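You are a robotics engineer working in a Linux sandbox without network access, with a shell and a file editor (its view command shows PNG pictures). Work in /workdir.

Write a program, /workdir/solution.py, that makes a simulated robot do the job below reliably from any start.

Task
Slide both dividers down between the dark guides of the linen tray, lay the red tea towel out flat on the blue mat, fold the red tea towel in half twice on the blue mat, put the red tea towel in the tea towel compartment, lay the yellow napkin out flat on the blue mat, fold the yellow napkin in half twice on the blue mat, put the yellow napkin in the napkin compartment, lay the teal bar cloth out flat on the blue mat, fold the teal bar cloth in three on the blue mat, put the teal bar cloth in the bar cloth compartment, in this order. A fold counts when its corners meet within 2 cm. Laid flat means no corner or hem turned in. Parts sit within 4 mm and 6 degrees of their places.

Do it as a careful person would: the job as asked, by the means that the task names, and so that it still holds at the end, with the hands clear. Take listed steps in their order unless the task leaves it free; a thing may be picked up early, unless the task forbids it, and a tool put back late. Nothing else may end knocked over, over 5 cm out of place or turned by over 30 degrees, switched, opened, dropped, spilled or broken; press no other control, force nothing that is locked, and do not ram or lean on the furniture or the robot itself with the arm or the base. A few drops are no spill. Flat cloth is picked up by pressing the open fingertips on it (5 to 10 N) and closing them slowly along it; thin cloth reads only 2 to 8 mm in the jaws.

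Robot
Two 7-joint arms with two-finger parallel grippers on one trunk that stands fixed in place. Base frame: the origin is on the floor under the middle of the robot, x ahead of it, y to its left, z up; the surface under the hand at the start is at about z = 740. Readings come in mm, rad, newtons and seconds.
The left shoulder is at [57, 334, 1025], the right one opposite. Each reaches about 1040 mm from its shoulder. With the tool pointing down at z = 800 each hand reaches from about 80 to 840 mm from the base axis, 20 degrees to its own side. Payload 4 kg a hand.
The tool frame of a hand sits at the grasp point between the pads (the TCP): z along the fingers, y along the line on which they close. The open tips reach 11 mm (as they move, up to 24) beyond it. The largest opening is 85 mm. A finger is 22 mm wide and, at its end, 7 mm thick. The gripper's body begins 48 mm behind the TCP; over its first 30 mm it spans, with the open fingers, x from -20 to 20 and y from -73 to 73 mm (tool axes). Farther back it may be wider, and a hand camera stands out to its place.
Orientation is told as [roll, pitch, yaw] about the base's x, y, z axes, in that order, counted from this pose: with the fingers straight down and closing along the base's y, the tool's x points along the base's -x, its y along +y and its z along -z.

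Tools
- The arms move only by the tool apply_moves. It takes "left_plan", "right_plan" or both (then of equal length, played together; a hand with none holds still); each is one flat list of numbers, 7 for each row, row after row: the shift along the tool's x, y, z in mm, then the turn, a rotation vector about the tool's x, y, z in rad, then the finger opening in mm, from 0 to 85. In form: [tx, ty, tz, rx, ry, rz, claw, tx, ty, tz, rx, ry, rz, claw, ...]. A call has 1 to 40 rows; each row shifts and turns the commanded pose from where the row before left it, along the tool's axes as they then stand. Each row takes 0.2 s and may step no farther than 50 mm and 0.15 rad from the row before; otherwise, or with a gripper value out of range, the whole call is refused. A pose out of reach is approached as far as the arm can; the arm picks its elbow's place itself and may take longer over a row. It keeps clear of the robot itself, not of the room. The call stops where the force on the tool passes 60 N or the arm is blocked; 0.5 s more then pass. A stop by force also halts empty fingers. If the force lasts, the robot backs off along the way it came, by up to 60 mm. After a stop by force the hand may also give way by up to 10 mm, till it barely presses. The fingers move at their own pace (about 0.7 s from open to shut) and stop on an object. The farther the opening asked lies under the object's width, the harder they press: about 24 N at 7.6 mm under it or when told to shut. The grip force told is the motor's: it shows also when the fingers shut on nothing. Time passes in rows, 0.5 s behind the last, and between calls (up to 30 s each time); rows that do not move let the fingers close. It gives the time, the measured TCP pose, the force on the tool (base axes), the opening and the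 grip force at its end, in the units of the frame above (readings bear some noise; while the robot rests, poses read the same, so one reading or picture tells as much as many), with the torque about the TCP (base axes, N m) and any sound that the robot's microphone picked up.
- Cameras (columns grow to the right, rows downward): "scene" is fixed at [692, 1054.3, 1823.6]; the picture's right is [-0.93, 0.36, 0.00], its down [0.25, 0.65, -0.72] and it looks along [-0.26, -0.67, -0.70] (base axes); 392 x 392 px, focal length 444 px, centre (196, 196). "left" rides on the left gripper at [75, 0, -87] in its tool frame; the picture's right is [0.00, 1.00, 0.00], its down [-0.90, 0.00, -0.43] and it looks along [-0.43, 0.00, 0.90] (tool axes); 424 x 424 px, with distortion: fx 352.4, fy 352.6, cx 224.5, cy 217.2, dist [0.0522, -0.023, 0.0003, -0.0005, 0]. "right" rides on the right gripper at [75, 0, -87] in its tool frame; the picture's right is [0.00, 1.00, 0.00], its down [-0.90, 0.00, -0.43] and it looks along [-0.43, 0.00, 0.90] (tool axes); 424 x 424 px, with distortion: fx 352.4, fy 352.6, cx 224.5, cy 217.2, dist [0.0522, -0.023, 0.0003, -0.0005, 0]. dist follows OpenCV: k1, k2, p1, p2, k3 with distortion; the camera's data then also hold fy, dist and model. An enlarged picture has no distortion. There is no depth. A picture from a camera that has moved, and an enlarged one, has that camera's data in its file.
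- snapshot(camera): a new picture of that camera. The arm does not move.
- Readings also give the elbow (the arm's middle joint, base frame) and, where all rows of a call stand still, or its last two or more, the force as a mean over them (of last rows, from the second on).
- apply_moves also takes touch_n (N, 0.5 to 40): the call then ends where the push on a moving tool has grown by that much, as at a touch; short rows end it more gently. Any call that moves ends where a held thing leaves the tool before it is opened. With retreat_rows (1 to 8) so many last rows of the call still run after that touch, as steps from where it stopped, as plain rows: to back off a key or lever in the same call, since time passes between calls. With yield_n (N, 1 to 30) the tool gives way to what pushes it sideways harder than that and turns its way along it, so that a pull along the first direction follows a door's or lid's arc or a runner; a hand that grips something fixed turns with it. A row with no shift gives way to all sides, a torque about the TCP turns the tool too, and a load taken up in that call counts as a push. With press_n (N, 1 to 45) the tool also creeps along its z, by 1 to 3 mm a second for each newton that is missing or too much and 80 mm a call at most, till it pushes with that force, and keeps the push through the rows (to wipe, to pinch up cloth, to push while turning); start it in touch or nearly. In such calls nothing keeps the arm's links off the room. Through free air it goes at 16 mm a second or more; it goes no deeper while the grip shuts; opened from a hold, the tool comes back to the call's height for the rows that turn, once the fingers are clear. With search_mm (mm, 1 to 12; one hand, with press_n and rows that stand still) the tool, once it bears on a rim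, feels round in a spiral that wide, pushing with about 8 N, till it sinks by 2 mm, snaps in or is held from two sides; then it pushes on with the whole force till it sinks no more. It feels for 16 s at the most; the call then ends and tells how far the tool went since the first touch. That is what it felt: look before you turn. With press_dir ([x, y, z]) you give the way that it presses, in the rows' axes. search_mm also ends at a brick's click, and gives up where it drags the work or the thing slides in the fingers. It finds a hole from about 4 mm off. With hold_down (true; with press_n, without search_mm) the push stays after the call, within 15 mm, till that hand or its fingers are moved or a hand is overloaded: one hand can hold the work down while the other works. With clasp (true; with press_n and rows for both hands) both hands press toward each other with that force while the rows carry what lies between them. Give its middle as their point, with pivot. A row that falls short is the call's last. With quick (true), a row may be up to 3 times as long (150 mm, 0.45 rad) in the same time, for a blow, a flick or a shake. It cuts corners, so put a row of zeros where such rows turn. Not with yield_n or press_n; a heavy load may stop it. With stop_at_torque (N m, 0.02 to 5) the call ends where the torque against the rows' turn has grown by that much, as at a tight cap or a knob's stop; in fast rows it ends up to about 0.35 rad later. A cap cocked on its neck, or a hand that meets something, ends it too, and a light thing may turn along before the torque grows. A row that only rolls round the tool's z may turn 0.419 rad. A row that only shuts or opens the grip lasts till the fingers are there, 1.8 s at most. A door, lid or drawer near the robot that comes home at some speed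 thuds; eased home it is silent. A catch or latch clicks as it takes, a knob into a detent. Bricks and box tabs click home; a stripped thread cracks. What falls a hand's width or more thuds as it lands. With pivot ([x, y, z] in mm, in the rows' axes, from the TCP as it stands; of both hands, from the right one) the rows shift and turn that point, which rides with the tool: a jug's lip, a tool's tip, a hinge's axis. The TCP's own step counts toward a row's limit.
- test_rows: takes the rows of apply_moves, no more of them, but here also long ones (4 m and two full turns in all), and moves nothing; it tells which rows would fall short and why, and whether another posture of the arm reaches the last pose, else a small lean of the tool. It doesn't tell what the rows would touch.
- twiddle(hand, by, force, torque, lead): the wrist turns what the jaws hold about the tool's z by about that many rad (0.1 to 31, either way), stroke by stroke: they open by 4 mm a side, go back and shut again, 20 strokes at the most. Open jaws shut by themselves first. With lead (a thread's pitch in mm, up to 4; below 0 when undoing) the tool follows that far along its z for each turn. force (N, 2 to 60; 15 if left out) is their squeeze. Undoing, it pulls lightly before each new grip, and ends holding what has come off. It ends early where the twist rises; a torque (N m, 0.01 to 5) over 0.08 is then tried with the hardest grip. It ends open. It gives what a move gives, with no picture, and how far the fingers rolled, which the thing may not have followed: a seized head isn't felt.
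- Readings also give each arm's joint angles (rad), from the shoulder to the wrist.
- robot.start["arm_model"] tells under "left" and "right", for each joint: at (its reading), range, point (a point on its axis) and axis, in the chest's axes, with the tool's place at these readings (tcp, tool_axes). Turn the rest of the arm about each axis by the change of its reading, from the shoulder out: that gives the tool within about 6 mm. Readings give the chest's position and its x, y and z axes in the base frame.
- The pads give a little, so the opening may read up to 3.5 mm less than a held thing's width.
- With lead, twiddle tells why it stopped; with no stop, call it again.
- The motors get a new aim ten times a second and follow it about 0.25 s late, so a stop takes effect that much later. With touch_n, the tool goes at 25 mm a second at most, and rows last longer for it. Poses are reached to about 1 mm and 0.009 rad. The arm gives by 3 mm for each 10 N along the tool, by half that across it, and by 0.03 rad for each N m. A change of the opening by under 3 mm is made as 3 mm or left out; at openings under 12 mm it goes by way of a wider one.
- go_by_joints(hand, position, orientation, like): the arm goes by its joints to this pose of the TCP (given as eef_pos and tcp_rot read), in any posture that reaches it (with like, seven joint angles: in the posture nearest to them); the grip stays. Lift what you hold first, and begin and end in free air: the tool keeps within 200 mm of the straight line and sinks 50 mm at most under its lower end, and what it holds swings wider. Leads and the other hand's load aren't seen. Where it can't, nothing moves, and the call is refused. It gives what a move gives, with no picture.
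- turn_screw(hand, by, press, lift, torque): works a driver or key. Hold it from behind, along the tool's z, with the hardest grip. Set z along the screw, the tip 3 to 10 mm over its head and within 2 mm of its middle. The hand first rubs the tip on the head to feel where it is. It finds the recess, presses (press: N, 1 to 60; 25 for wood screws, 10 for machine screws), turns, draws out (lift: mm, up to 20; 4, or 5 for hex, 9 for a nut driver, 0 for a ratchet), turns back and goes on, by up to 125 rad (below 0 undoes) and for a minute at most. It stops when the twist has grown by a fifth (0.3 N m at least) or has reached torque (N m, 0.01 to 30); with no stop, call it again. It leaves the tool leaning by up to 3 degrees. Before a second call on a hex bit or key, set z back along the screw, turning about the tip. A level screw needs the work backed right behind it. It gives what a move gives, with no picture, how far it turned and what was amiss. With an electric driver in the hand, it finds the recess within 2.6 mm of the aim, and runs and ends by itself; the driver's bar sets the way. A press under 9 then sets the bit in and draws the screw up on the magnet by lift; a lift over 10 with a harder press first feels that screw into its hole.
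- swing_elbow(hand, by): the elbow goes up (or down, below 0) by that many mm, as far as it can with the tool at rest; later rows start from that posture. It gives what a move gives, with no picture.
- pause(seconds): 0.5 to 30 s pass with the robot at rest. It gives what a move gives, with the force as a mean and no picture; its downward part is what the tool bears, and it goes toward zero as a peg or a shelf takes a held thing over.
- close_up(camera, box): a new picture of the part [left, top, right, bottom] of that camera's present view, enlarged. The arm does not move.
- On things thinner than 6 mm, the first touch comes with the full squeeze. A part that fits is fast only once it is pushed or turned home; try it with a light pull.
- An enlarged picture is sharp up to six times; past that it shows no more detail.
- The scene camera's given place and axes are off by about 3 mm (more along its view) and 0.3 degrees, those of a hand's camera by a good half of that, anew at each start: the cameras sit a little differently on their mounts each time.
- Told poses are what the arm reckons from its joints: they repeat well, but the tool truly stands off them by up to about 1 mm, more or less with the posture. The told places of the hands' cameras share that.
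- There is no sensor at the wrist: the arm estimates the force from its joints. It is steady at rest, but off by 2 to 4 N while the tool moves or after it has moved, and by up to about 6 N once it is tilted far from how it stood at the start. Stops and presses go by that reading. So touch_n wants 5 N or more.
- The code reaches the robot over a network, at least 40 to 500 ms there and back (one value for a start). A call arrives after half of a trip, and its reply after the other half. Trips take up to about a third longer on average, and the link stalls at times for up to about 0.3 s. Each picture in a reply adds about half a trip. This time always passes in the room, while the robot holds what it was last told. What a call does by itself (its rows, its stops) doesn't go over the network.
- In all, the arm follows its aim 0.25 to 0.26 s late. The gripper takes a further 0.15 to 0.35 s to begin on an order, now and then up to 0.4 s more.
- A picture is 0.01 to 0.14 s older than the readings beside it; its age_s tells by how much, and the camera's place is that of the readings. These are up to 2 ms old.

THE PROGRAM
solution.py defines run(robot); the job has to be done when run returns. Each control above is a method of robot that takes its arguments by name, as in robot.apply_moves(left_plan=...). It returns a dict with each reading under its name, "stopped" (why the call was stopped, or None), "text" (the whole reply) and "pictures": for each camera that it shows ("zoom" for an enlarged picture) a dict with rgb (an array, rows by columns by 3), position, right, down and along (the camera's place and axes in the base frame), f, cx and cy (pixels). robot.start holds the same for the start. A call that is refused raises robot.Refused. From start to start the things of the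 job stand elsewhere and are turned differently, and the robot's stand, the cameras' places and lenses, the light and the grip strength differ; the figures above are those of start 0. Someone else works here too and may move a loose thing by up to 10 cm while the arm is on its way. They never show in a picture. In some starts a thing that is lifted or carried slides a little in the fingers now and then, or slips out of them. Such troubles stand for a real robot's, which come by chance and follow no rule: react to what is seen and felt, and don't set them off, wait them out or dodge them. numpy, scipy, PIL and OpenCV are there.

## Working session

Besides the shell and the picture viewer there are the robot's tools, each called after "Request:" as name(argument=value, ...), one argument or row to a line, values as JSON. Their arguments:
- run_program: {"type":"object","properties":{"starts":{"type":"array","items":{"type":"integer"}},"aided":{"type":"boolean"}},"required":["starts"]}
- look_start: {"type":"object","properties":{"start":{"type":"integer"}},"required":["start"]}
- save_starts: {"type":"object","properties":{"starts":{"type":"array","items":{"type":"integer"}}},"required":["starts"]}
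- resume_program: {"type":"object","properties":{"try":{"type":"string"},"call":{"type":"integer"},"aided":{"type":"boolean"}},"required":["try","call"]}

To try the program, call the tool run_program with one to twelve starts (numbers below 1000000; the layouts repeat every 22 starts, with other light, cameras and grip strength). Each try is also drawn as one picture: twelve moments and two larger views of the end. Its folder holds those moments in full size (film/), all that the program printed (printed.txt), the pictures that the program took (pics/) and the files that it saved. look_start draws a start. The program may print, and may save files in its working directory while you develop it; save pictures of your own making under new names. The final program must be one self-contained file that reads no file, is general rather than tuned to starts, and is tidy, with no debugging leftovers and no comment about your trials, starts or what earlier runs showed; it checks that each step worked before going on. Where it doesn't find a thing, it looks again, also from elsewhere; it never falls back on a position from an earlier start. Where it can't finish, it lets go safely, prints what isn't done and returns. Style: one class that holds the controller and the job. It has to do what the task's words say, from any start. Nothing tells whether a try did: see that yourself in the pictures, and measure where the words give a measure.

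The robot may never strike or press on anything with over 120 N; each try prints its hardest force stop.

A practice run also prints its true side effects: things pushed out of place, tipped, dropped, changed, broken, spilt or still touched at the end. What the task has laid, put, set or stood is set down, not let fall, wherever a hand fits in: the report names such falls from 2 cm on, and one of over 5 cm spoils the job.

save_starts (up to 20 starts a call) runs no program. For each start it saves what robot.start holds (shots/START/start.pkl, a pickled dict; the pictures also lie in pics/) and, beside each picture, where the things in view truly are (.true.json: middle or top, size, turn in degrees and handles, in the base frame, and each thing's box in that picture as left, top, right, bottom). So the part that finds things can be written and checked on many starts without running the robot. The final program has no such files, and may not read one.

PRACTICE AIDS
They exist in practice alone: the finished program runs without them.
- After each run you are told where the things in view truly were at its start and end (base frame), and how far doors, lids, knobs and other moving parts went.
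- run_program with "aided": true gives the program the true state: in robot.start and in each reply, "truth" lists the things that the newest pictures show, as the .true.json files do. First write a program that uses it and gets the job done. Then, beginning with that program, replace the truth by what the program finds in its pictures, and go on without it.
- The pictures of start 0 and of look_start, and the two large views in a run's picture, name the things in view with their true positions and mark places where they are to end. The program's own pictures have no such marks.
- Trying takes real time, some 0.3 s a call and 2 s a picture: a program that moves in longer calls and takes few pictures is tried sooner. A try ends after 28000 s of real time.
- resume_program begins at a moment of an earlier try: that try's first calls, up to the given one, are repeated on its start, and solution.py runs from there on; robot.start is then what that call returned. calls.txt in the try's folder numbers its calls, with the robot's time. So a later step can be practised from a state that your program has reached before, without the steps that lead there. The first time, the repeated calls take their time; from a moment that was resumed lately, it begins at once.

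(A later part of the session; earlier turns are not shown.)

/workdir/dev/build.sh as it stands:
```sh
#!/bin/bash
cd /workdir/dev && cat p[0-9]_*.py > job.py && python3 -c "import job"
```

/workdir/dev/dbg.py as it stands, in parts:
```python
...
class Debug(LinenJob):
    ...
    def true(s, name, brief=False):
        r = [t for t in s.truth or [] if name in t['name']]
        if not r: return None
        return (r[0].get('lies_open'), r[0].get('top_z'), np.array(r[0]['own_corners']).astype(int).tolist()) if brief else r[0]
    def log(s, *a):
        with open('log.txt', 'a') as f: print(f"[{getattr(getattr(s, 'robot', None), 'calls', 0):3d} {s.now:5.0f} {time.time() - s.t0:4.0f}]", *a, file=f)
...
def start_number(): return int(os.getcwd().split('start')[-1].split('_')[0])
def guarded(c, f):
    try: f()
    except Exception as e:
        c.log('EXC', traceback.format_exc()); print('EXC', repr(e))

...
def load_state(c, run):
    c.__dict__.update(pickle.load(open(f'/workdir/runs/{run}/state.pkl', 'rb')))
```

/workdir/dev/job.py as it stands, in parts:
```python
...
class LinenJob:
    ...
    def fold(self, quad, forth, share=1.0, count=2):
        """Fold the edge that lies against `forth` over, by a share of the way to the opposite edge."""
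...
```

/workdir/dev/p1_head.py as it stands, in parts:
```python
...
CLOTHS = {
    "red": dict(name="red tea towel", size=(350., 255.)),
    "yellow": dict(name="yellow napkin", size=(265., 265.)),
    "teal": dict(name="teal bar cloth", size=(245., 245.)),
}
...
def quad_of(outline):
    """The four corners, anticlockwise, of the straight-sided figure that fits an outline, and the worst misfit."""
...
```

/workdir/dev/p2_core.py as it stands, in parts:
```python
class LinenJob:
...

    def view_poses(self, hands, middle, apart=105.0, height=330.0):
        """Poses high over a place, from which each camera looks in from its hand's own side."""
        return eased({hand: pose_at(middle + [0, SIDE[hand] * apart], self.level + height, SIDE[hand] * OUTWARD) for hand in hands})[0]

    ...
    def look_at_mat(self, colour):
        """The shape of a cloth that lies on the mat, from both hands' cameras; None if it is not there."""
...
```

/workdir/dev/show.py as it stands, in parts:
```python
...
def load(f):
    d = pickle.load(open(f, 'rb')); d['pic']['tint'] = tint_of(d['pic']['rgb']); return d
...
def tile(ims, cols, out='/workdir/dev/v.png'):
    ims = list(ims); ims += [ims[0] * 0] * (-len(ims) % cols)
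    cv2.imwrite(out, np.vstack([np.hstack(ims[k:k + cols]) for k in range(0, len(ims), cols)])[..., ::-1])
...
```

```bash
cd /workdir; cat dev/p3_cloth.py
```

```text
    # ------------------------------------------------------------------ handling cloth

    def pinch(self, poses, opening=30.0, lift=(0, 0, 30)):
        """Pinch the cloth at the given poses and raise it a little.  True if every hand has it."""
        over = eased({hand: at_height(pose, self.level + 60) for hand, pose in poses.items()}, 20)[0]
        if not self.travel(over, opening):
            return False
        low = {hand: at_height(pose, self.level + 7 + 11 * np.sin(np.linalg.norm(pose[4:]))) for hand, pose in poses.items()}
        if not self.move(low, step=28):
            return False
        self.set_fingers(poses, *[opening] * 4, opening / 2, 0, press_n=8)
        self.nudge(poses, lift)
        return self.holds(poses)

    def holds(self, hands):
        return all(self.width(hand) > 0.6 for hand in hands)

    def let_go(self, hands, opening=36.0, away=(0, 0)):
        """Open the fingers, brush the hem flat along `away`, and rise."""
        self.set_fingers(hands, opening)
        now = self.poses(hands)
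        brushed = {hand: shifted(pose, away) for hand, pose in now.items()}
        risen = {hand: shifted(pose, [0, 0, 60]) for hand, pose in brushed.items()}
        path = self.path_through([brushed], 12) if np.any(away) else []
        self.play(path + [{hand: (brushed[hand] + risen[hand]) / 2 for hand in hands}, risen])

    def give_up_hold(self, hands):
        """Set down whatever the hands still hold, and let go."""
        lowered = {hand: at_height(self.pose(hand), self.level + 15) if self.holds([hand]) else self.pose(hand) for hand in hands}
        self.move(lowered, step=30)
        self.let_go(hands)

    def plan_drag(self, hand, spot, across, colour):
        """A way to pinch one spot, let the cloth hang from it and trail it out along the mat, with its cost."""
        length = np.hypot(*CLOTHS[colour]["size"]) - 10
        end = self.mat + [30, -SIDE[hand] * min(length / 2, 195)]
        top = end + [0, SIDE[hand] * (length + 20)]
        options = []
        for yaw in yaws_across(hand, spot, across):
            stations = [(pose_at(spot, self.level, yaw), 20), (pose_at(spot, self.level + 60, yaw), 20),
                        (pose_at((3 * spot + top) / 4, self.level + 0.7 * length, yaw), 1),
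                        (pose_at(top, self.level + length + 10, SIDE[hand] * np.pi), 1),
                        (pose_at((top + end) / 2, self.level + length / 2 + 10, SIDE[hand] * np.pi), 1),
                        (pose_at(end, self.level + 10, SIDE[hand] * np.pi), 1.5)]
            options.append(eased_way([({hand: pose}, rocking) for pose, rocking in stations]))
        return min(options, key=lambda option: option[1])

    def drag_out(self, way):
        hands = list(way[0])
        self.travel({OTHER[hands[0]]: self.rest_pose(OTHER[hands[0]])})
        if self.pinch(way[0], 40) and self.move(*way[2:4]) and self.move(*way[4:], step=38):
            self.let_go(hands)
            return True
        self.give_up_hold(hands)
        return False

    def plan_lay(self, spots, inward, depth, span):
        """A way to lift a cloth by two spots, hold them `span` apart and trail it down on the mat, with its cost."""
        options = []
        for left, right in (spots, spots[::-1]):
            line, centre = left - right, (left + right) / 2
            turn = wrapped(bearing(line) - np.pi / 2)
            if abs(turn) > 2.1:
                continue
            trail = np.sign(cross(inward, line))
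            end = np.array([self.mat[0] - trail * min(depth / 2 - 22, 140), self.mat[1] - np.clip(self.mat[1], -40, 40)])
            top = end + [trail * min(depth + 15, 390), 0]
            slack = np.linalg.norm(line) - 4
            keys = [(centre, 0, 1, slack + 4, 20), (centre, 60, 1, slack + 4, 20),
                    ((2 * centre + top) / 3, depth * 0.6, 0.75, slack, 1), ((centre + 2 * top) / 3, depth * 0.9, 0.35, slack, 1),
                    (top, depth + 5, 0, slack, 1), (top, depth + 5, 0, span, 1),
                    ((top + end) / 2, depth / 2 + 5, 0, span, 1), (end, 6, 0, span, 4)]
            for inner in itertools.product((0, 1), repeat=2):
                stations = [({hand: pose_at(middle + SIDE[hand] * apart / 2 * heading(np.pi / 2 + turn * share), self.level + height,
                                            SIDE[hand] * (OUTWARD - np.pi * inside) + turn * share)
                              for hand, inside in zip(HANDS, inner)}, rocking) for middle, height, share, apart, rocking in keys]
                if min(wrist_room(h, p) for poses, _ in stations for h, p in poses.items()) > 0 and slack > 40 + 60 * sum(inner):
                    way, cost = eased_way(stations)
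                    options.append((way, cost + 0.1 * abs(turn) + 0.1 * sum(inner)))
                    if cost < 0.05:
                        break
        return min(options, key=lambda option: option[1], default=(None, np.inf))

    def tension(self):
        line = unit(self.pose("left")[:2] - self.pose("right")[:2])
        return (self.force("right") - self.force("left"))[:2] @ line / 2

    def stretch(self, longest):
        """Part the hands till the cloth between them is just taut; gives how far apart they are then."""
        def parted(by):
            return {hand: shifted(self.pose(hand), [0, SIDE[hand] * by / 2]) for hand in HANDS}

        for _ in range(3):
            room = longest - (self.pose("left")[1] - self.pose("right")[1])
            if room < 5 or self.move(parted(room), step=5, touch_n=5) or self.tension() > 1.8 or not self.holds(HANDS):
                break
        return self.pose("left")[1] - self.pose("right")[1] - 1.5 * np.clip(self.tension(), 0, 14) - 2

    def lay_by_two(self, way, opening, longest=None):
        """Follow a way from plan_lay; with `longest`, the span is found by pulling."""
        if self.pinch(way[0], opening) and self.move(*way[2:6]):
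            if longest:
                more = self.stretch(longest) - (way[5]["left"][1] - way[5]["right"][1])
                way = way[:5] + [eased({hand: shifted(pose_at(pose, pose[2], pose[3]), [0, SIDE[hand] * more / 2])
                                        for hand, pose in poses.items()}, 2)[0] for poses in way[5:]]
            if self.move(*way[5:], step=34):
                self.let_go(HANDS)
                return True
        self.give_up_hold(HANDS)
        return False

    # ------------------------------------------------------------------ spreading

    @staticmethod
    def trueness(corner):
        """Log odds that a corner of the outline is one of the cloth's own, lying open."""
        height = 8 if corner["height"] is None else corner["height"]
        return (2.0 - max(0, abs(corner["angle"] - np.pi / 2) - 0.08) / 0.13 - max(0, corner["gap"] - 2.5) / 2
                - min(max(0, height - 4) / 4, 2) + 0.6 * np.log(min(min(corner["runs"]), 150) / 50))

    def flat_quad(self, shape, colour):
        """The corners of a cloth that lies flat on the mat, else None."""
        quad, misfit = quad_of(shape["outline"])
        sides = np.sort(np.linalg.norm(quad - np.roll(quad, 1, 0), axis=1))
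        blunt = max(np.linalg.norm(shape["outline"] - corner, axis=1).min() for corner in quad)
        wanted = np.repeat(CLOTHS[colour]["size"][::-1], 2)
        flat = shape["whole"] and misfit < 7 and blunt < 7 and np.abs(sides - wanted).max() < 13 and self.on_mat(quad, 3)
        return quad if flat else None

    def drag_by_corner(self, shape, colour, hands):
        """Trail the cloth out by the best of its corners that a hand can get at."""
        options = []
        for corner, hand in itertools.product(shape["corners"], hands):
            spot = corner["tip"] + corner["inward"] * max(24, 12 / np.tan(corner["angle"] / 2))
            way, cost = self.plan_drag(hand, spot, corner["inward"], colour)
            options.append((3 * cost - max(self.trueness(corner), -3) + self.random.normal(0, 0.7), way))
        for hand in hands:
            way, cost = self.plan_drag(hand, shape["middle"], normal(unit(shape["middle"] - SHOULDER[hand][:2])), colour)
            options.append((3 * cost + 4, way))
        cost, way = min(options, key=lambda option: option[0])
        if cost == np.inf:
            raise Stuck(f"the {CLOTHS[colour]['name']} is out of reach")
        return self.drag_out(way)

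    def fetch(self, colour):
        """Bring a cloth from wherever it lies onto the mat."""
        middle = self.find_cloth(colour)
        hand = "left" if middle[1] > -100 else "right"
        for _ in range(2):
            self.travel(self.view_poses([hand], middle, 10), 85)
            shape = self.shape_in([self.picture(hand)], colour, middle)
            if shape is None:
                return False
            if shape["whole"]:
                break
            middle = shape["middle"]
        return self.drag_by_corner(shape, colour, HANDS if abs(middle[1]) < 100 else [hand])

    def holds_for(self, shape, colour):
        """Pairs of spots to lay the cloth down by: (promise, spots, inward, depth, span, opening, longest)."""
        corners, outline = shape["corners"], shape["outline"]
        long, short = CLOTHS[colour]["size"]
        diagonal = np.hypot(long, short)
        for corner, way in itertools.product(corners, (1, -1)):
            odds, run = self.trueness(corner), corner["runs"][way < 0]
            edge = outline[(corner["index"] + way * np.arange(len(outline))) % len(outline)]
            ends = [(way * (c["index"] - corner["index"]) % len(outline), c) for c in corners if c is not corner]
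            length, end = min(ends, key=lambda entry: entry[0], default=(0, None))

            def inside(at, by):
                return edge[at] + by * way * normal(unit(edge[at + 6] - edge[at - 6]))

            side = min((long, short), key=lambda side: abs(side - length))
            chord = end["tip"] - corner["tip"] if end else edge[-1]
            whole = abs(side - length) < 14 and np.linalg.norm(chord) > length - 20 and run > length - 60
            if whole and min(odds, self.trueness(end)) > -0.5:
                spots = inside(14, 14), inside(length - 14, 14)
                promise = 4 + odds + self.trueness(end) + (side == long)
                yield promise, spots, way * normal(chord), long + short - side, length - 27, 30, None
            elif run > 85 and corner["angle"] > 1.1:
                far = int(min(run - 22, (long if run > short + 10 else short) - 20))
                spots = inside(17, 17), inside(far, 17)
                yield odds + 2.5 * np.log(far / 70), spots, way * normal(spots[1] - spots[0]), 0.9 * diagonal, far - 18, 36, None
        for first, second in itertools.combinations(corners, 2):
            spots = [c["tip"] + c["inward"] * max(22, 12 / np.tan(c["angle"] / 2)) for c in (first, second)]
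            apart = np.linalg.norm(spots[0] - spots[1])
            odds = sorted(max(self.trueness(c), -3) for c in (first, second))
            if 100 < apart < long + 10:
                inward = normal(spots[1] - spots[0])
                inward = inward * np.sign(inward @ (shape["middle"] - spots[0]) + 1e-6)
                yield 0.5 * odds[1] + 0.7 * odds[0] - 1, spots, inward, 0.9 * diagonal, apart - 4, 40, diagonal

    def open_further(self, shape, colour):
        """Lay the cloth down anew by the places that promise most."""
        holds = [(hold[0] + self.random.normal(0, 0.3), *hold[1:]) for hold in self.holds_for(shape, colour)]
        best = None
        for promise, spots, inward, depth, span, opening, longest in sorted(holds, key=lambda hold: -hold[0]):
            if promise < (best[0] if best else -1.5):
                break
            way, cost = self.plan_lay(spots, inward, depth, span)
            if promise - cost > (best[0] if best else -1.5):
                best = promise - cost, way, opening, longest
        if best:
            return self.lay_by_two(*best[1:])
        return self.drag_by_corner(shape, colour, HANDS)

    def spread(self, colour, tries=14):
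        """Lay a cloth out flat on the mat; gives its corners."""
        self.fetch(colour)
        for _ in range(tries):
            shape = self.look_at_mat(colour)
            if shape is None:
                self.fetch(colour)
                continue
            quad = self.flat_quad(shape, colour)
            if quad is not None:
                return quad
            self.open_further(shape, colour)
        raise Stuck(f"the {CLOTHS[colour]['name']} does not lie flat")
```

```bash
cd /workdir; cat dev/p4_fold.py; cat dev/dbg.py; cat dev/show.py; cat solution.py
```

```text
    # ------------------------------------------------------------------ folding

    INSET, BACK, OPEN, BRUSH, LOW, TILT, APEX = 14, 24, 30, 30, 8, 0.0, 0.75

    def plan_fold(self, edge, onto, count):
        """A way for one or two hands to lay an edge's two corners onto two places, with its cost."""
        along, forth = unit(edge[1] - edge[0]), unit(onto.mean(0) - edge.mean(0))
        insets = np.array([14 * along, -14 * along])
        starts, ends = edge + insets + self.INSET * forth, onto + insets - self.BACK * forth
        if count == 1:
            starts, ends = starts.mean(0, keepdims=True), ends.mean(0, keepdims=True)
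        height = self.APEX * (np.linalg.norm(onto.mean(0) - edge.mean(0)) / 2 - 25)
        keys = ((0, 0, 20, 0), (0, 60, 20, 0), (0.35, height, 1, 0), (0.65, height, 1, 0.5), (1, self.LOW, 4, 1))
        options = []
        for hands in itertools.permutations(HANDS, count):
            for yaws in itertools.product(*(yaws_across(hand, start, forth) for hand, start in zip(hands, starts))):
                options.append(eased_way([({hand: pose_at(start + share * (end - start), self.level + z, yaw, tilt * self.TILT * forth)
                                            for hand, start, end, yaw in zip(hands, starts, ends, yaws)}, rocking)
                                          for share, z, rocking, tilt in keys]))
        return min(options, key=lambda option: option[1])

    def fold_over(self, way, forth):
        hands = list(way[0])
        if count_is_one := len(hands) == 1:
            self.travel({OTHER[hands[0]]: self.rest_pose(OTHER[hands[0]])})
        if self.pinch(way[0], self.OPEN, np.r_[12 * forth, 20]) and self.move(*way[2:], step=25):
            self.let_go(hands, 36, self.BRUSH * forth)
            return True
        self.give_up_hold(hands)
        return False

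    def fold(self, quad, forth, share=1.0, count=2):
        """Fold the edge that lies against `forth` over, by a share of the way to the opposite edge."""
        k = np.argmin((quad + np.roll(quad, -1, 0)) @ forth)
        edge, opposite = quad[[k, (k + 1) % 4]], quad[[k - 1, (k + 2) % 4]]
        onto = edge + share * (opposite - edge)
        way, cost = self.plan_fold(edge, onto, count)
        self.note = (edge, onto, cost)
        if cost == np.inf:
            raise Stuck("no way to fold")
        return self.fold_over(way, unit(onto.mean(0) - edge.mean(0)))

"""Logging wrapper around the job class (development only)."""
import os, time, pickle, traceback, functools
import numpy as np
import job
from job import *
np.set_printoptions(precision=2, suppress=True, linewidth=200)
def short(v):
        if 'outline' in v: return f"<shape area {v['area']} whole {v['whole']} mid {np.round(v['middle'])}>"
        if 'rgb' in v: return '<pic>'
        return '{' + ', '.join(f'{k}: {short(x)}' for k, x in v.items()) + '}'
    if isinstance(v, (list, tuple)): return '[' + ', '.join(short(x) for x in v[:8]) + ']'
    if isinstance(v, (float, np.floating)): return f'{v:.2f}'
    return str(v)
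class Spy:
    def __init__(s, robot, owner): s._r = robot; s._o = owner; s.start = robot.start; s.Refused = robot.Refused; s.calls = 0
    def __getattr__(s, name):
        f = getattr(s._r, name)
        def call(**kw):
            s.calls += 1
            try: r = f(**kw)
            except s.Refused as e:
                s._o.log('REFUSED', name, e); raise
            if r.get('pictures') and r.get('truth'): s._o.truth = r['truth']
            if name not in ('snapshot', 'close_up'):
                notes = [l[:170] for l in r['text'].split('\n') if not l.startswith(('left_', 'right_', 'time_s', 'chest', 'every row')) and 'joints allow' not in l]
                n = max([len(kw.get(h + '_plan', [])) // 7 for h in HANDS])
                hs = [h for h in HANDS if h + '_plan' in kw or kw.get('hand') == h]
                st = [f"{h[0]}{np.round(r[h + '_eef_pos']).astype(int)} w{r[h + '_gripper_width']} F{np.round(r[h + '_force'], 1)}" for h in hs if h + '_eef_pos' in r]
                if 'time_s' in r: s._o.now = r['time_s']
                s._o.log('    .', name[:5], n, {k: v for k, v in kw.items() if k in ('touch_n', 'press_n', 'quick', 'yield_n', 'search_mm')} or '', *st, *notes)
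            return r
        return call
TRACE = 'find_mat fetch drag_out lay_by_two stretch pinch look_at_mat spread fold fold_over give_up_hold put_away fit_divider'.split()
class Debug(LinenJob):
    def __init__(s, robot):
        s.t0 = time.time(); s.now = 0; s.truth = robot.start.get('truth'); s.nshot = 0; s.depth = 0; s.stack = []
        super().__init__(Spy(robot, s))
        for name in dir(LinenJob):
            if name in TRACE: setattr(s, name, s.traced(name, getattr(s, name)))
    def traced(s, name, f):
        def g(*a, **k):
            s.log('>', name, *[short(x[0] if isinstance(x, list) and x and isinstance(x[0], dict) else x) for x in a]); s.stack.append(name)
            try: r = f(*a, **k)
            finally: s.stack.pop()
            if name == 'look_at_mat' and r:
                s.log('  T', s.true(a[0], True))
                with open(f'look{s.nshot:03d}.pkl', 'wb') as fh: pickle.dump(dict(colour=a[0], shape={k: v for k, v in r.items() if k != 'pic'}, truth=s.true(a[0]), level=s.level, mat=s.mat, shots=(s.nshot - 1, s.nshot)), fh)
            if name == 'look_at_mat' and r:
                q, m = quad_of(r['outline']); s.log('  Q', np.round(q).astype(int).tolist(), 'sides', np.round(np.linalg.norm(q - np.roll(q, 1, 0), axis=1)), 'misfit %.1f' % m, 'blunt', np.array([np.linalg.norm(r['outline'] - c, axis=1).min() for c in q]).round(1), [c['height'] for c in r['corners']])
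            elif r is not None: s.log('<', name, short(r))
            return r
        return g
    def true(s, name, brief=False):
        r = [t for t in s.truth or [] if name in t['name']]
        if not r: return None
        return (r[0].get('lies_open'), r[0].get('top_z'), np.array(r[0]['own_corners']).astype(int).tolist()) if brief else r[0]
    def log(s, *a):
        with open('log.txt', 'a') as f: print(f"[{getattr(getattr(s, 'robot', None), 'calls', 0):3d} {s.now:5.0f} {time.time() - s.t0:4.0f}]", *a, file=f)
    def develop(s, pic, camera):
        out = super().develop(pic, camera); s.nshot += 1
        with open(f"shot{s.nshot:03d}_{s.stack[-1] if s.stack else ''}.pkl", 'wb') as f:
            pickle.dump(dict(pic={k: v for k, v in out.items() if k != 'tint'}, truth=s.truth, level=s.level, mat=s.mat, pose={h: s.pose(h) for h in HANDS}), f)
        return out
def start_number(): return int(os.getcwd().split('start')[-1].split('_')[0])
def guarded(c, f):
    try: f()
    except Exception as e:
        c.log('EXC', traceback.format_exc()); print('EXC', repr(e))

def save_state(c):
    with open('state.pkl', 'wb') as f: pickle.dump({k: getattr(c, k) for k in ('mat', 'mat_turn', 'level', 'mount')}, f)
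def load_state(c, run):
    c.__dict__.update(pickle.load(open(f'/workdir/runs/{run}/state.pkl', 'rb')))
import sys, glob, pickle, os
sys.path.insert(0, '/workdir/dev')
import numpy as np, cv2
import job
from job import *
def load(f):
    d = pickle.load(open(f, 'rb')); d['pic']['tint'] = tint_of(d['pic']['rgb']); return d
def top(pic, middle, half=220, z=744., step=1.0):
    P = grid(middle, half, step)
    u = project(pic, np.dstack([P, np.full(P.shape[:2], z)])).astype(np.float32) - .5
    im = cv2.remap(pic['rgb'], u, None, cv2.INTER_LINEAR)
    im = np.clip(im * 1.35, 0, 255).astype(np.uint8)
    return im, lambda p: (int(round((p[1] - P[0, 0, 1]) / step)), int(round((p[0] - P[0, 0, 0]) / step)))
def shot(d, n): return load(glob.glob(f'{d}/shot{n:03d}_*.pkl')[0])
def look(f, half=220, step=1.25, label=True):
    L = pickle.load(open(f, 'rb')); d = os.path.dirname(f); sh = L['shape']
    im, px = top(shot(d, L['shots'][0])['pic'], sh['middle'], half, step=step)
    for p in sh['outline'][::5]: cv2.circle(im, px(p), 0, (255, 255, 255))
    for c in sh['corners']:
        cv2.circle(im, px(c['tip']), 2, (0, 255, 0), -1); x, y = px(c['tip'] - 26 * c['inward'])
        h = c.get('height')
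        if label: cv2.putText(im, f"{np.degrees(c['angle']):.0f} h{'-' if h is None else int(h)}", (x - 20, y + 3), 0, .36, (0, 255, 0))
    if L['truth']:
        for j, p in enumerate(L['truth']['own_corners']):
            cv2.circle(im, px(p), 5, (255, 0, 255), 1); cv2.putText(im, str(j), (px(p)[0] + 5, px(p)[1]), 0, .36, (255, 120, 255))
    cv2.putText(im, f"{os.path.basename(d)} {os.path.basename(f)[4:7]} {L['truth'] and L['truth']['lies_open']}", (3, 12), 0, .4, (255, 255, 0))
    return im
def tile(ims, cols, out='/workdir/dev/v.png'):
    ims = list(ims); ims += [ims[0] * 0] * (-len(ims) % cols)
    cv2.imwrite(out, np.vstack([np.hstack(ims[k:k + cols]) for k in range(0, len(ims), cols)])[..., ::-1])
if __name__ == '__main__':
    tile([look(f, step=float(sys.argv[2])) for f in sys.argv[3:]], int(sys.argv[1]))
import sys; sys.path.insert(0, '/workdir/dev')
from dbg import *
def run(robot):
    c = Debug(robot); load_state(c, '008_start10')
    def look(tag):
        s = c.look_at_mat('yellow'); T = c.true('yellow'); c.log('RES', tag, T['lies_open'], T['top_z'], T['own_corners']); return np.array(T['own_corners'], float)
    def frame(q, k):
        corner = q[k, :2] if k != 3 else q[2, :2] + q[0, :2] - q[1, :2]
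        a, b = unit(q[(k + 1) % 4, :2] - corner), unit(q[k - 1, :2] - corner)
        return corner, a, b, 'right' if corner[1] < c.mat[1] else 'left'
    def iron(q, k, press, start=45, wide=70):
        corner, a, b, hand = frame(q, k); inw = unit(a + b)
        yaw = yaws_across(hand, corner, inw)[0]
        c.travel({hand: pose_at(corner + start * inw, c.level + 40, yaw)}, 0)
        c.move({hand: pose_at(corner + start * inw, c.level + 6, yaw)})
        c.set_fingers([hand], 0, 0, 0, 0, 14, 24, 34, 44, 54, wide, wide, wide, wide, wide, press_n=press)
        c.nudge([hand], [0, 0, 50])
    def test(q, k, u, v, diag, opening):
        corner, a, b, hand = frame(q, k); inw = unit(a + b) if diag else a
        yaw = yaws_across(hand, corner, inw)[0]
        p = pose_at(corner + u * a + v * b, c.level, yaw)
        c.pinch({hand: p}, opening, np.r_[10 * inw, 30]); w = c.width(hand)
        c.move({hand: shifted(p, np.r_[40 * inw, 70])}); robot.pause(seconds=3)
        c.move({hand: shifted(p, np.r_[0 * inw, 6])}, step=30); c.let_go([hand]); return w
    def go():
        q = look('start')
        iron(q, 3, 3); q = look('iron3')
        iron(q, 3, 10, 38, 60); q = look('iron10')
        w = test(q, 0, 11, 11, True, 30), test(q, 1, 17, 17, True, 40), test(q, 2, 20, 20, False, 42); q = look(f'pinches {w}')
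        for k in range(3): iron(q, k, 6, 40, 64)
        q = look('ironed')
    guarded(c, go)
```

View /workdir/start0/pics/000_scene.png

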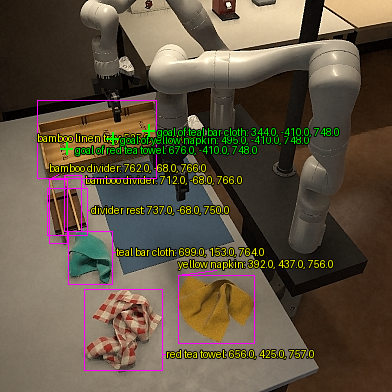

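```bash
cd /workdir; ls shots/0 shots/0/pics runs/010_start10; cat shots/0/pics/*scene*.true.json | python3 -c "import json,sys; d=json.load(sys.stdin); [print(x) for x in (d if isinstance(d,list) else d.get('things',d))]" | cut -c1-700; tail -30 runs/008_start5/log.txt | cut -c1-220; tail -5 runs/008_start5/calls.txt | cut -c1-200
```

```text
runs/010_start10:
calls.txt
film
film.png
log.txt
look002.pkl
look004.pkl
look006.pkl
look008.pkl
look010.pkl
pics
printed.txt
shot001_look_at_mat.pkl
shot002_look_at_mat.pkl
shot003_look_at_mat.pkl
shot004_look_at_mat.pkl
shot005_look_at_mat.pkl
shot006_look_at_mat.pkl
shot007_look_at_mat.pkl
shot008_look_at_mat.pkl
shot009_look_at_mat.pkl
shot010_look_at_mat.pkl
solution.py

shots/0:
pics
start.pkl

shots/0/pics:
000_left.json
000_left.png
000_left.true.json
000_right.json
000_right.png
000_right.true.json
000_scene.json
000_scene.png
000_scene.true.json
{'name': 'bamboo divider', 'centre': [712.0, -68.0, 766.0], 'size': [277.0, 6.0, 40.0], 'yaw': -89.0, 'tilt': 0, 'foot_top_z': [746.0, 786.0], 'box': [64, 175, 81, 231]}
{'name': 'bamboo divider', 'centre': [762.0, -68.0, 766.0], 'size': [277.0, 6.0, 40.0], 'yaw': -89.0, 'tilt': 0, 'foot_top_z': [746.0, 786.0], 'box': [49, 179, 67, 243]}
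{'name': 'red tea towel', 'centre': [656.0, 425.0, 757.0], 'corners': [[556.0, 426.0, 741.0], [667.0, 301.0, 742.0], [773.0, 451.0, 748.0], [672.0, 531.0, 753.0]], 'top_z': 793.0, 'own_corners': [[727.0, 494.0, 741.0], [773.0, 451.0, 748.0], [735.0, 358.0, 741.0], [574.0, 442.0, 745.0]], 'lies_open': 0.23, 'box': [84, 289, 162, 370]}
{'name': 'blue mat', 'top': [440.0, 10.0, 742.0], 'size': [480.0, 360.0], 'yaw': -90.0}
{'name': 'tea towel compartment', 'top': [676.0, -410.0, 748.0], 'size': [280.0, 175.0], 'yaw': -90.0}
{'name': 'yellow napkin', 'centre': [392.0, 437.0, 756.0], 'corners': [[302.0, 474.0, 741.0], [441.0, 320.0, 741.0], [503.0, 421.0, 744.0], [436.0, 550.0, 741.0]], 'top_z': 793.0, 'own_corners': [[359.0, 529.0, 741.0], [352.0, 403.0, 742.0], [441.0, 320.0, 741.0], [436.0, 550.0, 741.0]], 'lies_open': 0.37, 'box': [178, 275, 254, 343]}
{'name': 'napkin compartment', 'top': [495.0, -410.0, 748.0], 'size': [280.0, 175.0], 'yaw': -90.0}
{'name': 'teal bar cloth', 'centre': [699.0, 153.0, 764.0], 'corners': [[648.0, 138.0, 764.0], [721.0, 74.0, 783.0], [770.0, 190.0, 745.0], [671.0, 265.0, 743.0]], 'top_z': 796.0, 'own_corners': [[766.0, 145.0, 744.0], [678.0, 99.0, 745.0], [760.0, 135.0, 763.0], [671.0, 265.0, 743.0]], 'lies_open': 0.26, 'box': [68, 231, 112, 284]}
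{'name': 'bar cloth compartment', 'top': [344.0, -410.0, 748.0], 'size': [280.0, 115.0], 'yaw': -90.0}
{'name': 'bamboo linen tray', 'centre': [525.0, -410.0, 764.0], 'size': [296.0, 493.0, 48.0], 'yaw': -90.0, 'tilt': 0, 'foot_top_z': [740.0, 788.0], 'box': [37, 100, 156, 178]}
{'name': 'divider rest', 'centre': [737.0, -68.0, 750.0], 'size': [180.0, 100.0, 20.0], 'yaw': -89.0, 'tilt': 0, 'foot_top_z': [740.0, 760.0], 'box': [47, 188, 87, 235]}
[ 28    70  121]     . apply 10  l[ 470   97 1114] w4.3 F[-2.2  1.3  2. ]
[ 29    74  133]     . apply 14  l[ 467 -260  778] w4.3 F[-0.4  2.9  1.5]
[ 30    75  139]     . apply 1  l[ 467 -259  778] w36.3 F[-0.4  1.9  0.3]
[ 31    76  142]     . apply 2  l[ 467 -260  838] w36.3 F[-1.5  0.2  0.7]
[ 31    76  142] < drag_out True
[ 31    76  142] < fetch True
[ 31    76  142] > look_at_mat teal
[ 32    80  145]     . apply 13  l[ 437   14 1096] w85.2 F[-1.1  0.4  0.1] r[ 440 -195 1096] w85.2 F[-0.7  0.5  0. ]
[ 34    80  147]   T (0.51, 779.0, [[459, -73, 765], [506, -147, 745], [414, -93, 745], [430, -263, 761]])
[ 34    80  147]   Q [[378, -155], [458, -315], [587, -90], [413, -31]] sides [129. 179. 260. 184.] misfit 18.0 blunt [ 5.7 29.9  1.3 29.5] [np.float64(10.0), None, None, np.float64(23.5)]
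[ 34    80  147] > lay_by_two {left: [ 402.86 -163.87  742.      2.03   -0.08    0.16], right: [ 452.12 -263.54  742.     -4.25    0.11   -0.23]} 36 None
[ 34    80  147] > pinch {left: [ 402.86 -163.87  742.      2.03   -0.08    0.16], right: [ 452.12 -263.54  742.     -4.25    0.11   -0.23]} 36
[ 35    85  153]     . apply 21  l[ 399 -159  825] w36.3 F[-0.6  0.7  2.3] r[ 455 -268  826] w35.6 F[-1.3  0.6  0.1]
[ 36    86  156]     . apply 2  l[ 402 -160  775] w36.3 F[-1.6  2.6  1.2] r[ 455 -269  775] w35.6 F[-1.5 -0.5  1.1]
[ 37    90  170]     . apply 6 {'press_n': 8} l[ 404 -162  770] w4.3 F[-1.   3.5  6.2] r[ 455 -267  771] w8.4 F[-0.9  1.3  9.7]
[ 38    91  174]     . apply 1  l[ 403 -162  795] w4.3 F[0.1 2.5 0.6] r[ 454 -267  798] w8.1 F[-1.4  2.2 -0.2]
[ 38    91  174] < pinch True
[ 39    94  188]     . apply 13  l[ 631   12 1082] w4.3 F[-1.6 -1.7 -0.1] r[ 635 -111 1082] w8.1 F[-1.7  3.4  0.5]
[ 40    98  204]     . apply 15  l[307  11 773] w4.3 F[ 1.8 -1.   0.7] r[ 308 -114  773] w8.1 F[0.3 4.  3.1]
[ 41   100  211]     . apply 1  l[306  14 772] w36.3 F[-0.3  1.7  0. ] r[ 309 -112  774] w36.0 F[-1.1  1.2  0.1]
[ 42   101  213]     . apply 2  l[306  15 832] w36.3 F[0.3 2.1 0.5] r[ 306 -116  833] w36.0 F[-0.9  0.4 -0.3]
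[ 42   101  213] < lay_by_two True
[ 42   101  213] > look_at_mat teal
[ 43   107  218]     . apply 25  l[ 441   14 1096] w85.2 F[-0.2  2.   1.5] r[ 441 -196 1094] w85.2 F[-1.7  1.   0.3]
[ 45   107  220]   T (1.0, 752.0, [[524, -157, 745], [529, 91, 745], [284, 92, 745], [284, -153, 748]])
[ 45   107  220]   Q [[284, -152], [524, -156], [529, 91], [282, 94]] sides [246. 241. 247. 247.] misfit 2.9 blunt [1.3 0.6 2.3 3.6] [np.float64(8.0), np.float64(5.0), np.float64(6.0), np.float64(5.0)]
[ 45   107  220] < spread [[ 283.61 -152.27]
 [ 524.31 -155.93]
 [ 529.48   91.21]
 [ 282.17   94.01]]
41 100.2 s apply_moves
42 101.2 s apply_moves
43 106.8 s apply_moves
44 107.0 s snapshot
45 107.2 s snapshot
```

```bash
cd /workdir; for r in runs/008_*; do echo $r; grep -A1 "  T (" $r/log.txt | grep -v "^--" | paste - - | awk '{print}' | sed -e 's/np.float64//g' | cut -c1-260 | grep -E "T \((1.0|0.9[3-9])" | head -3; done
```

```text
runs/008_start0
[ 89   230  596]   T (0.93, 774.0, [[610, 182, 743], [355, 189, 744], [369, -202, 743], [601, -226, 745]])	[ 89   230  596]   Q [[336, -202], [594, -241], [609, 175], [344, 185]] sides [386. 260. 416. 265.] misfit 17.1 blunt [11.4 13.   2.4 12. ] [(14.0), (16.
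runs/008_start1
[ 67   163  394]   T (0.95, 775.0, [[615, 142, 744], [618, -131, 743], [356, -130, 747], [371, 104, 775]])	[ 67   163  394]   Q [[353, 123], [350, -132], [624, -130], [623, 148]] sides [272. 255. 274. 278.] misfit 13.6 blunt [15.8  6.6  8.5 12.7] [(4.0), (10.0
[ 78   194  470]   T (0.96, 771.0, [[354, 141, 743], [616, 143, 743], [618, -129, 744], [376, -118, 771]])	[ 78   194  470]   Q [[349, 142], [365, -130], [624, -135], [618, 142]] sides [269. 273. 259. 277.] misfit 12.7 blunt [ 5.7 15.6 11.3  3.7] [None, (13.0)
[ 89   224  552]   T (0.96, 774.0, [[358, -135, 743], [368, 137, 743], [625, 137, 747], [608, -101, 774]])	[ 89   224  552]   Q [[352, -138], [624, -117], [630, 138], [357, 142]] sides [280. 273. 255. 273.] misfit 17.9 blunt [ 9.8 18.7  4.2 12.3] [(12.5), (18.
runs/008_start10
[ 56   140  278]   T (0.94, 766.0, [[361, -231, 743], [367, 37, 743], [626, 42, 743], [606, -208, 766]])	[ 56   140  278]   Q [[367, 40], [360, -233], [629, -228], [625, 40]] sides [259. 273. 268. 268.] misfit 19.9 blunt [ 2.6  6.1 28.   1.1] [(9.0), (3.5), (2
[ 67   166  332]   T (0.95, 766.0, [[351, 42, 743], [602, 43, 744], [621, -230, 743], [373, -208, 766]])	[ 67   166  332]   Q [[352, 44], [352, -231], [623, -229], [617, 37]] sides [265. 274. 272. 265.] misfit 20.1 blunt [ 3.9 28.7  5.3 13.4] [(2.0), (7.0), (5
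[ 78   192  402]   T (0.95, 766.0, [[339, 16, 743], [595, 14, 744], [597, -260, 743], [358, -228, 766]])	[ 78   192  402]   Q [[325, 15], [340, -258], [598, -258], [595, 15]] sides [270. 273. 258. 273.] misfit 14.5 blunt [13.5 19.9  3.   3.2] [(10.5), (3.0), (
runs/008_start11
[ 68   148  343]   T (1.0, 753.0, [[557, 124, 745], [315, 119, 745], [316, -119, 745], [558, -124, 752]])	[ 68   148  343]   Q [[314, 120], [314, -120], [562, -124], [562, 123]] sides [248. 241. 248. 247.] misfit 2.7 blunt [2.4 3.2 4.  3.4] [(10.0), (13.0), (7
runs/008_start2
[ 52   120  249]   T (0.93, 758.0, [[587, -71, 745], [515, 88, 745], [357, 178, 745], [348, -64, 749]])	[ 52   120  249]   Q [[348, -66], [588, -73], [601, 155], [355, 187]] sides [253. 240. 229. 248.] misfit 39.6 blunt [ 4.   3.8 51.8  9.1] [(5.0), None, None
[ 63   146  311]   T (0.99, 752.0, [[558, -118, 745], [558, 128, 745], [316, 124, 745], [314, -119, 747]])	[ 63   146  311]   Q [[315, 125], [315, -120], [559, -120], [561, 128]] sides [246. 246. 245. 248.] misfit 3.0 blunt [2.8 2.5 4.3 3.2] [(11.5), (7.0), (6
runs/008_start3
runs/008_start4
runs/008_start5
[ 45   107  220]   T (1.0, 752.0, [[524, -157, 745], [529, 91, 745], [284, 92, 745], [284, -153, 748]])	[ 45   107  220]   Q [[284, -152], [524, -156], [529, 91], [282, 94]] sides [246. 241. 247. 247.] misfit 2.9 blunt [1.3 0.6 2.3 3.6] [(8.0), (5.0), (6.0), (
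runs/008_start6
runs/008_start7
[ 70   151  369]   T (0.93, 758.0, [[380, 126, 743], [387, -149, 743], [656, -131, 748], [643, 117, 743]])	[ 70   151  369]   Q [[378, 126], [386, -148], [644, -141], [650, 123]] sides [272. 274. 259. 264.] misfit 9.9 blunt [ 2.7  2.8  8.8 12.6] [(2.0), (7.0),
[ 81   169  414]   T (0.97, 755.0, [[359, 139, 743], [365, -137, 743], [627, -136, 748], [623, 133, 743]])	[ 81   169  414]   Q [[360, -136], [627, -138], [629, 135], [356, 137]] sides [274. 267. 274. 272.] misfit 6.4 blunt [6.8 4.7 8.  4.2] [(14.5), (5.5), No
[ 92   192  475]   T (0.98, 754.0, [[361, 138, 743], [365, -139, 743], [628, -137, 748], [623, 132, 743]])	[ 92   192  475]   Q [[361, -139], [628, -139], [628, 135], [356, 135]] sides [274. 268. 274. 272.] misfit 6.1 blunt [7.2 3.3 8.7 6.4] [(15.0), (6.0), (8
runs/008_start8
[ 58   120  319]   T (1.0, 750.0, [[322, 124, 749], [567, 120, 745], [568, -123, 745], [323, -125, 745]])	[ 58   120  319]   Q [[320, 122], [322, -124], [568, -121], [568, 122]] sides [247. 246. 246. 243.] misfit 4.3 blunt [2.1 1.7 1.3 4.3] [(7.0), (10.0), (10
runs/008_start9
[109   260  713]   T (0.95, 760.0, [[594, 181, 744], [331, 178, 744], [336, -236, 743], [580, -182, 743]])	[109   260  713]   Q [[330, 176], [334, -247], [601, -207], [596, 177]] sides [266. 423. 270. 384.] misfit 15.0 blunt [ 2.9  8.4 18.   6.7] [None, None, 
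```

```bash
cd /workdir; sed -i 's/size=(350., 255.)/size=(412., 273.)/; s/size=(265., 265.)/size=(275., 275.)/; s/size=(245., 245.)/size=(247., 247.)/' dev/p1_head.py; sed -i 's/apart=105.0/apart=130.0/' dev/p2_core.py; dev/build.sh
cat > solution.py <<'E'
import sys; sys.path.insert(0, '/workdir/dev')
from dbg import *
def run(robot):
    n = start_number(); c = Debug(robot); load_state(c, f'008_start{n}')
    colour = {5: 'teal', 7: 'yellow', 0: 'red'}[n]
    def look(tag):
        s = c.look_at_mat(colour); T = c.true(colour); c.log('RES', tag, T); return quad_of(s['outline'])[0]
    def go():
        q = look('start')
        if colour == 'teal':
            c.fold(q, np.array([1., 0]), 2 / 3); q = look('fold1')
            c.fold(q, np.array([-1., 0]), 1); q = look('fold2')
        else:
            c.fold(q, np.array([-1., 0]), 1); q = look('fold1')
            c.fold(q, np.array([0, 1.]), 1, 1); q = look('fold2')
    guarded(c, go)
E
```

```text
(no output)
```

Request:
resume_program(
  try="008_start5",
  call=45,
  aided=true,
)

```text
start 5: the program ran to its end; ended at 164 s after 23 calls; force stops 0; side effects: none; picture: runs/011_start5/film.png
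truly, at the start (base frame, mm): bamboo divider middle [714.0, -142.0, 766.0], turned -99.0 degrees; bamboo divider middle [763.0, -150.0, 766.0], turned -99.0 degrees; red tea towel middle [634.0, 351.0, 758.0], its own corners [[725.0, 367.0, 741.0], [753.0, 306.0, 741.0], [673.0, 256.0, 741.0], [524.0, 395.0, 741.0]], 24% lying open; blue mat top [440.0, -90.0, 742.0], turned -90.0 degrees; tea towel compartment top [676.0, -510.0, 748.0], turned -90.0 degrees; yellow napkin middle [363.0, 344.0, 756.0], its own corners [[308.0, 414.0, 741.0], [327.0, 292.0, 743.0], [379.0, 293.0, 763.0], [418.0, 431.0, 741.0]], 30% lying open; napkin compartment top [495.0, -510.0, 748.0], turned -90.0 degrees; teal bar cloth middle [735.0, 51.0, 767.0], its own corners [[800.0, 75.0, 743.0], [723.0, 1.0, 744.0], [797.0, 62.0, 783.0], [684.0, 157.0, 743.0]], 27% lying open; bar cloth compartment top [344.0, -510.0, 748.0], turned -90.0 degrees; bamboo linen tray middle [525.0, -510.0, 764.0], turned -90.0 degrees; divider rest middle [739.0, -146.0, 750.0], turned -99.0 degrees
truly, at the end (base frame, mm): bamboo divider middle [714.0, -142.0, 766.0], turned -99.0 degrees; bamboo divider middle [763.0, -150.0, 766.0], turned -99.0 degrees; red tea towel middle [634.0, 351.0, 758.0], its own corners [[725.0, 367.0, 741.0], [753.0, 306.0, 741.0], [673.0, 256.0, 741.0], [524.0, 395.0, 741.0]], 24% lying open; blue mat top [440.0, -90.0, 742.0], turned -90.0 degrees; tea towel compartment top [676.0, -510.0, 748.0], turned -90.0 degrees; yellow napkin middle [363.0, 344.0, 756.0], its own corners [[308.0, 414.0, 741.0], [327.0, 292.0, 743.0], [379.0, 293.0, 763.0], [418.0, 431.0, 741.0]], 30% lying open; napkin compartment top [495.0, -510.0, 748.0], turned -90.0 degrees; teal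 bar cloth middle [408.0, -29.0, 751.0], its own corners [[387.0, -149.0, 762.0], [398.0, 93.0, 767.0], [437.0, 93.0, 754.0], [435.0, -153.0, 754.0]], 38% lying open; bar cloth compartment top [344.0, -510.0, 748.0], turned -90.0 degrees
```

Request:
resume_program(
  try="008_start7",
  call=81,
  aided=true,
)

```text
start 7: the program ran to its end; ended at 219 s after 24 calls; force stops 0; side effects: none; picture: runs/012_start7/film.png
truly, at the start (base frame, mm): bamboo divider middle [719.0, -91.0, 766.0], turned -89.0 degrees; bamboo divider middle [769.0, -90.0, 766.0], turned -89.0 degrees; red tea towel middle [657.0, 391.0, 756.0], its own corners [[744.0, 446.0, 741.0], [776.0, 400.0, 747.0], [711.0, 297.0, 741.0], [520.0, 414.0, 741.0]], 26% lying open; blue mat top [490.0, -40.0, 742.0], turned -90.0 degrees; tea towel compartment top [726.0, -460.0, 748.0], turned -90.0 degrees; yellow napkin middle [386.0, 358.0, 754.0], its own corners [[361.0, 448.0, 741.0], [349.0, 323.0, 742.0], [443.0, 237.0, 741.0], [426.0, 473.0, 741.0]], 37% lying open; napkin compartment top [545.0, -460.0, 748.0], turned -90.0 degrees; teal bar cloth middle [806.0, 103.0, 762.0], its own corners [[868.0, 118.0, 743.0], [797.0, 29.0, 744.0], [870.0, 92.0, 747.0], [753.0, 225.0, 744.0]], 26% lying open; bar cloth compartment top [394.0, -460.0, 748.0], turned -90.0 degrees; bamboo linen tray middle [575.0, -460.0, 764.0], turned -90.0 degrees; divider rest middle [744.0, -90.0, 750.0], turned -89.0 degrees
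truly, at the end (base frame, mm): bamboo divider middle [719.0, -91.0, 766.0], turned -89.0 degrees; bamboo divider middle [769.0, -90.0, 766.0], turned -89.0 degrees; red tea towel middle [657.0, 391.0, 756.0], its own corners [[744.0, 446.0, 741.0], [776.0, 400.0, 747.0], [711.0, 297.0, 741.0], [520.0, 414.0, 741.0]], 26% lying open; blue mat top [490.0, -40.0, 742.0], turned -90.0 degrees; tea towel compartment top [726.0, -460.0, 748.0], turned -90.0 degrees; yellow napkin middle [423.0, 75.0, 747.0], its own corners [[348.0, 126.0, 743.0], [365.0, 114.0, 751.0], [348.0, 139.0, 747.0], [350.0, 120.0, 745.0]], 26% lying open; napkin compartment top [545.0, -460.0, 748.0], turned -90.0 degrees; teal bar cloth middle [806.0, 103.0, 762.0], its own corners [[868.0, 118.0, 743.0], [797.0, 29.0, 744.0], [870.0, 92.0, 747.0], [753.0, 225.0, 744.0]], 26% lying open; bar cloth compartment top [394.0, -460.0, 748.0], turned -90.0 degrees; divider rest middle [744.0, -90.0, 750.0], turned -89.0 degrees
```

```bash
cd /workdir; grep -E "RES|fold_over|  Q" runs/011_start5/log.txt runs/012_start7/log.txt -h | sed 's/np.float64//g' | cut -c1-420; cat > dev/rows.py <<'E'
import sys; sys.path.insert(0,'/workdir/dev')
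from show import *
ims=[]
for r in sys.argv[3:]:
    for f in sorted(glob.glob(f'/workdir/runs/{r}/look*.pkl')): ims.append(look(f, half=int(175*float(sys.argv[2])), step=float(sys.argv[2]), label=False))
tile(ims,int(sys.argv[1]))
E
python3 dev/rows.py 3 1.0 011_start5 012_start7
```

```text
[  3   108    2]   Q [[284, -153], [525, -156], [530, 91], [282, 93]] sides [246. 242. 247. 247.] misfit 3.0 blunt [2.1 1.  2.7 3.2] [(8.5), (5.0), (6.0), (4.5)]
[  3   108    2] RES start {'name': 'teal bar cloth', 'centre': [406.0, -30.0, 745.0], 'corners': [[284.0, 92.0, 745.0], [284.0, -153.0, 748.0], [524.0, -157.0, 745.0], [529.0, 91.0, 745.0]], 'top_z': 752.0, 'own_corners': [[524.0, -157.0, 745.0], [529.0, 91.0, 745.0], [284.0, 92.0, 745.0], [284.0, -153.0, 748.0]], 'lies_open': 1.0}
[  3   108    3] > fold_over {left: [296.28  78.96 742.     1.56   0.     0.  ], right: [ 297.49 -139.03  742.     -1.58    0.     -0.  ]} [ 1.   -0.01]
[ 10   130   48] < fold_over True
[ 13   135   54]   Q [[385, -153], [542, -156], [546, 88], [390, 93]] sides [246. 158. 244. 157.] misfit 2.4 blunt [3.8 1.6 1.7 2.3] [(19.0), (5.5), (6.5), None]
[ 13   135   54] RES fold1 {'name': 'teal bar cloth', 'centre': [454.0, -31.0, 748.0], 'corners': [[395.0, 94.0, 745.0], [389.0, -155.0, 745.0], [541.0, -156.0, 745.0], [546.0, 90.0, 745.0]], 'top_z': 762.0, 'own_corners': [[541.0, -156.0, 745.0], [546.0, 90.0, 745.0], [469.0, 89.0, 762.0], [467.0, -155.0, 756.0]], 'lies_open': 0.66}
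[ 13   135   54] > fold_over {right: [ 528.55 -141.3   742.     -1.59    0.      0.  ], left: [532.21  74.46 742.     1.55   0.     0.  ]} [-1.    0.02]
[ 20   158  128] < fold_over True
[ 23   164  139]   Q [[360, -149], [450, -152], [455, 95], [360, 89]] sides [238.  90. 247.  95.] misfit 5.0 blunt [3.9 6.9 3.5 0.6] [(22.0), (18.5), (20.5), (23.5)]
[ 23   164  139] RES fold2 {'name': 'teal bar cloth', 'centre': [408.0, -29.0, 751.0], 'corners': [[362.0, 90.0, 759.0], [359.0, -149.0, 759.0], [444.0, -152.0, 758.0], [452.0, 96.0, 749.0]], 'top_z': 767.0, 'own_corners': [[387.0, -149.0, 762.0], [398.0, 93.0, 767.0], [437.0, 93.0, 754.0], [435.0, -153.0, 754.0]], 'lies_open': 0.38}
[  3   170    2]   Q [[360, -137], [627, -138], [629, 136], [357, 138]] sides [275. 267. 274. 272.] misfit 6.7 blunt [7.1 3.7 8.4 3.8] [(13.5), (4.5), (5.5), None]
[  3   170    2] RES start {'name': 'yellow napkin', 'centre': [492.0, 0.0, 744.0], 'corners': [[359.0, 139.0, 743.0], [365.0, -137.0, 743.0], [627.0, -136.0, 748.0], [623.0, 133.0, 743.0]], 'top_z': 755.0, 'own_corners': [[359.0, 139.0, 743.0], [365.0, -137.0, 743.0], [627.0, -136.0, 748.0], [623.0, 133.0, 743.0]], 'lies_open': 0.97}
[  3   170    2] > fold_over {right: [ 613.   -124.11  742.     -1.58    0.      0.  ], left: [614.71 121.83 742.     1.56   0.     0.  ]} [-1.    0.01]
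[ 10   192   40] < fold_over True
[ 13   198   46]   Q [[352, 137], [356, -135], [493, -138], [490, 140]] sides [138. 272. 137. 278.] misfit 2.3 blunt [0.9 1.1 3.1 3.3] [(12.0), (4.5), (2.0), (5.0)]
[ 13   198   46] RES fold1 {'name': 'yellow napkin', 'centre': [420.0, 1.0, 744.0], 'corners': [[352.0, 138.0, 743.0], [356.0, -136.0, 743.0], [491.0, -138.0, 743.0], [489.0, 141.0, 743.0]], 'top_z': 759.0, 'own_corners': [[352.0, 138.0, 743.0], [356.0, -136.0, 743.0], [362.0, -135.0, 757.0], [368.0, 131.0, 759.0]], 'lies_open': 0.5}
[ 13   198   46] > fold_over {left: [ 424.23 -122.42  742.      3.15    0.      0.  ]} [-0.01  1.  ]
[ 21   215   80] < fold_over True
[ 24   219   84]   Q [[346, 137], [372, -11], [508, 36], [481, 152]] sides [136. 151. 143. 119.] misfit 4.4 blunt [1.9 5.7 1.1 0.7] [None, (7.0), (3.5), (6.0)]
[ 24   219   84] RES fold2 {'name': 'yellow napkin', 'centre': [423.0, 75.0, 747.0], 'corners': [[348.0, 139.0, 747.0], [377.0, -10.0, 743.0], [508.0, 33.0, 744.0], [480.0, 154.0, 743.0]], 'top_z': 778.0, 'own_corners': [[348.0, 126.0, 743.0], [365.0, 114.0, 751.0], [348.0, 139.0, 747.0], [350.0, 120.0, 745.0]], 'lies_open': 0.26}
```

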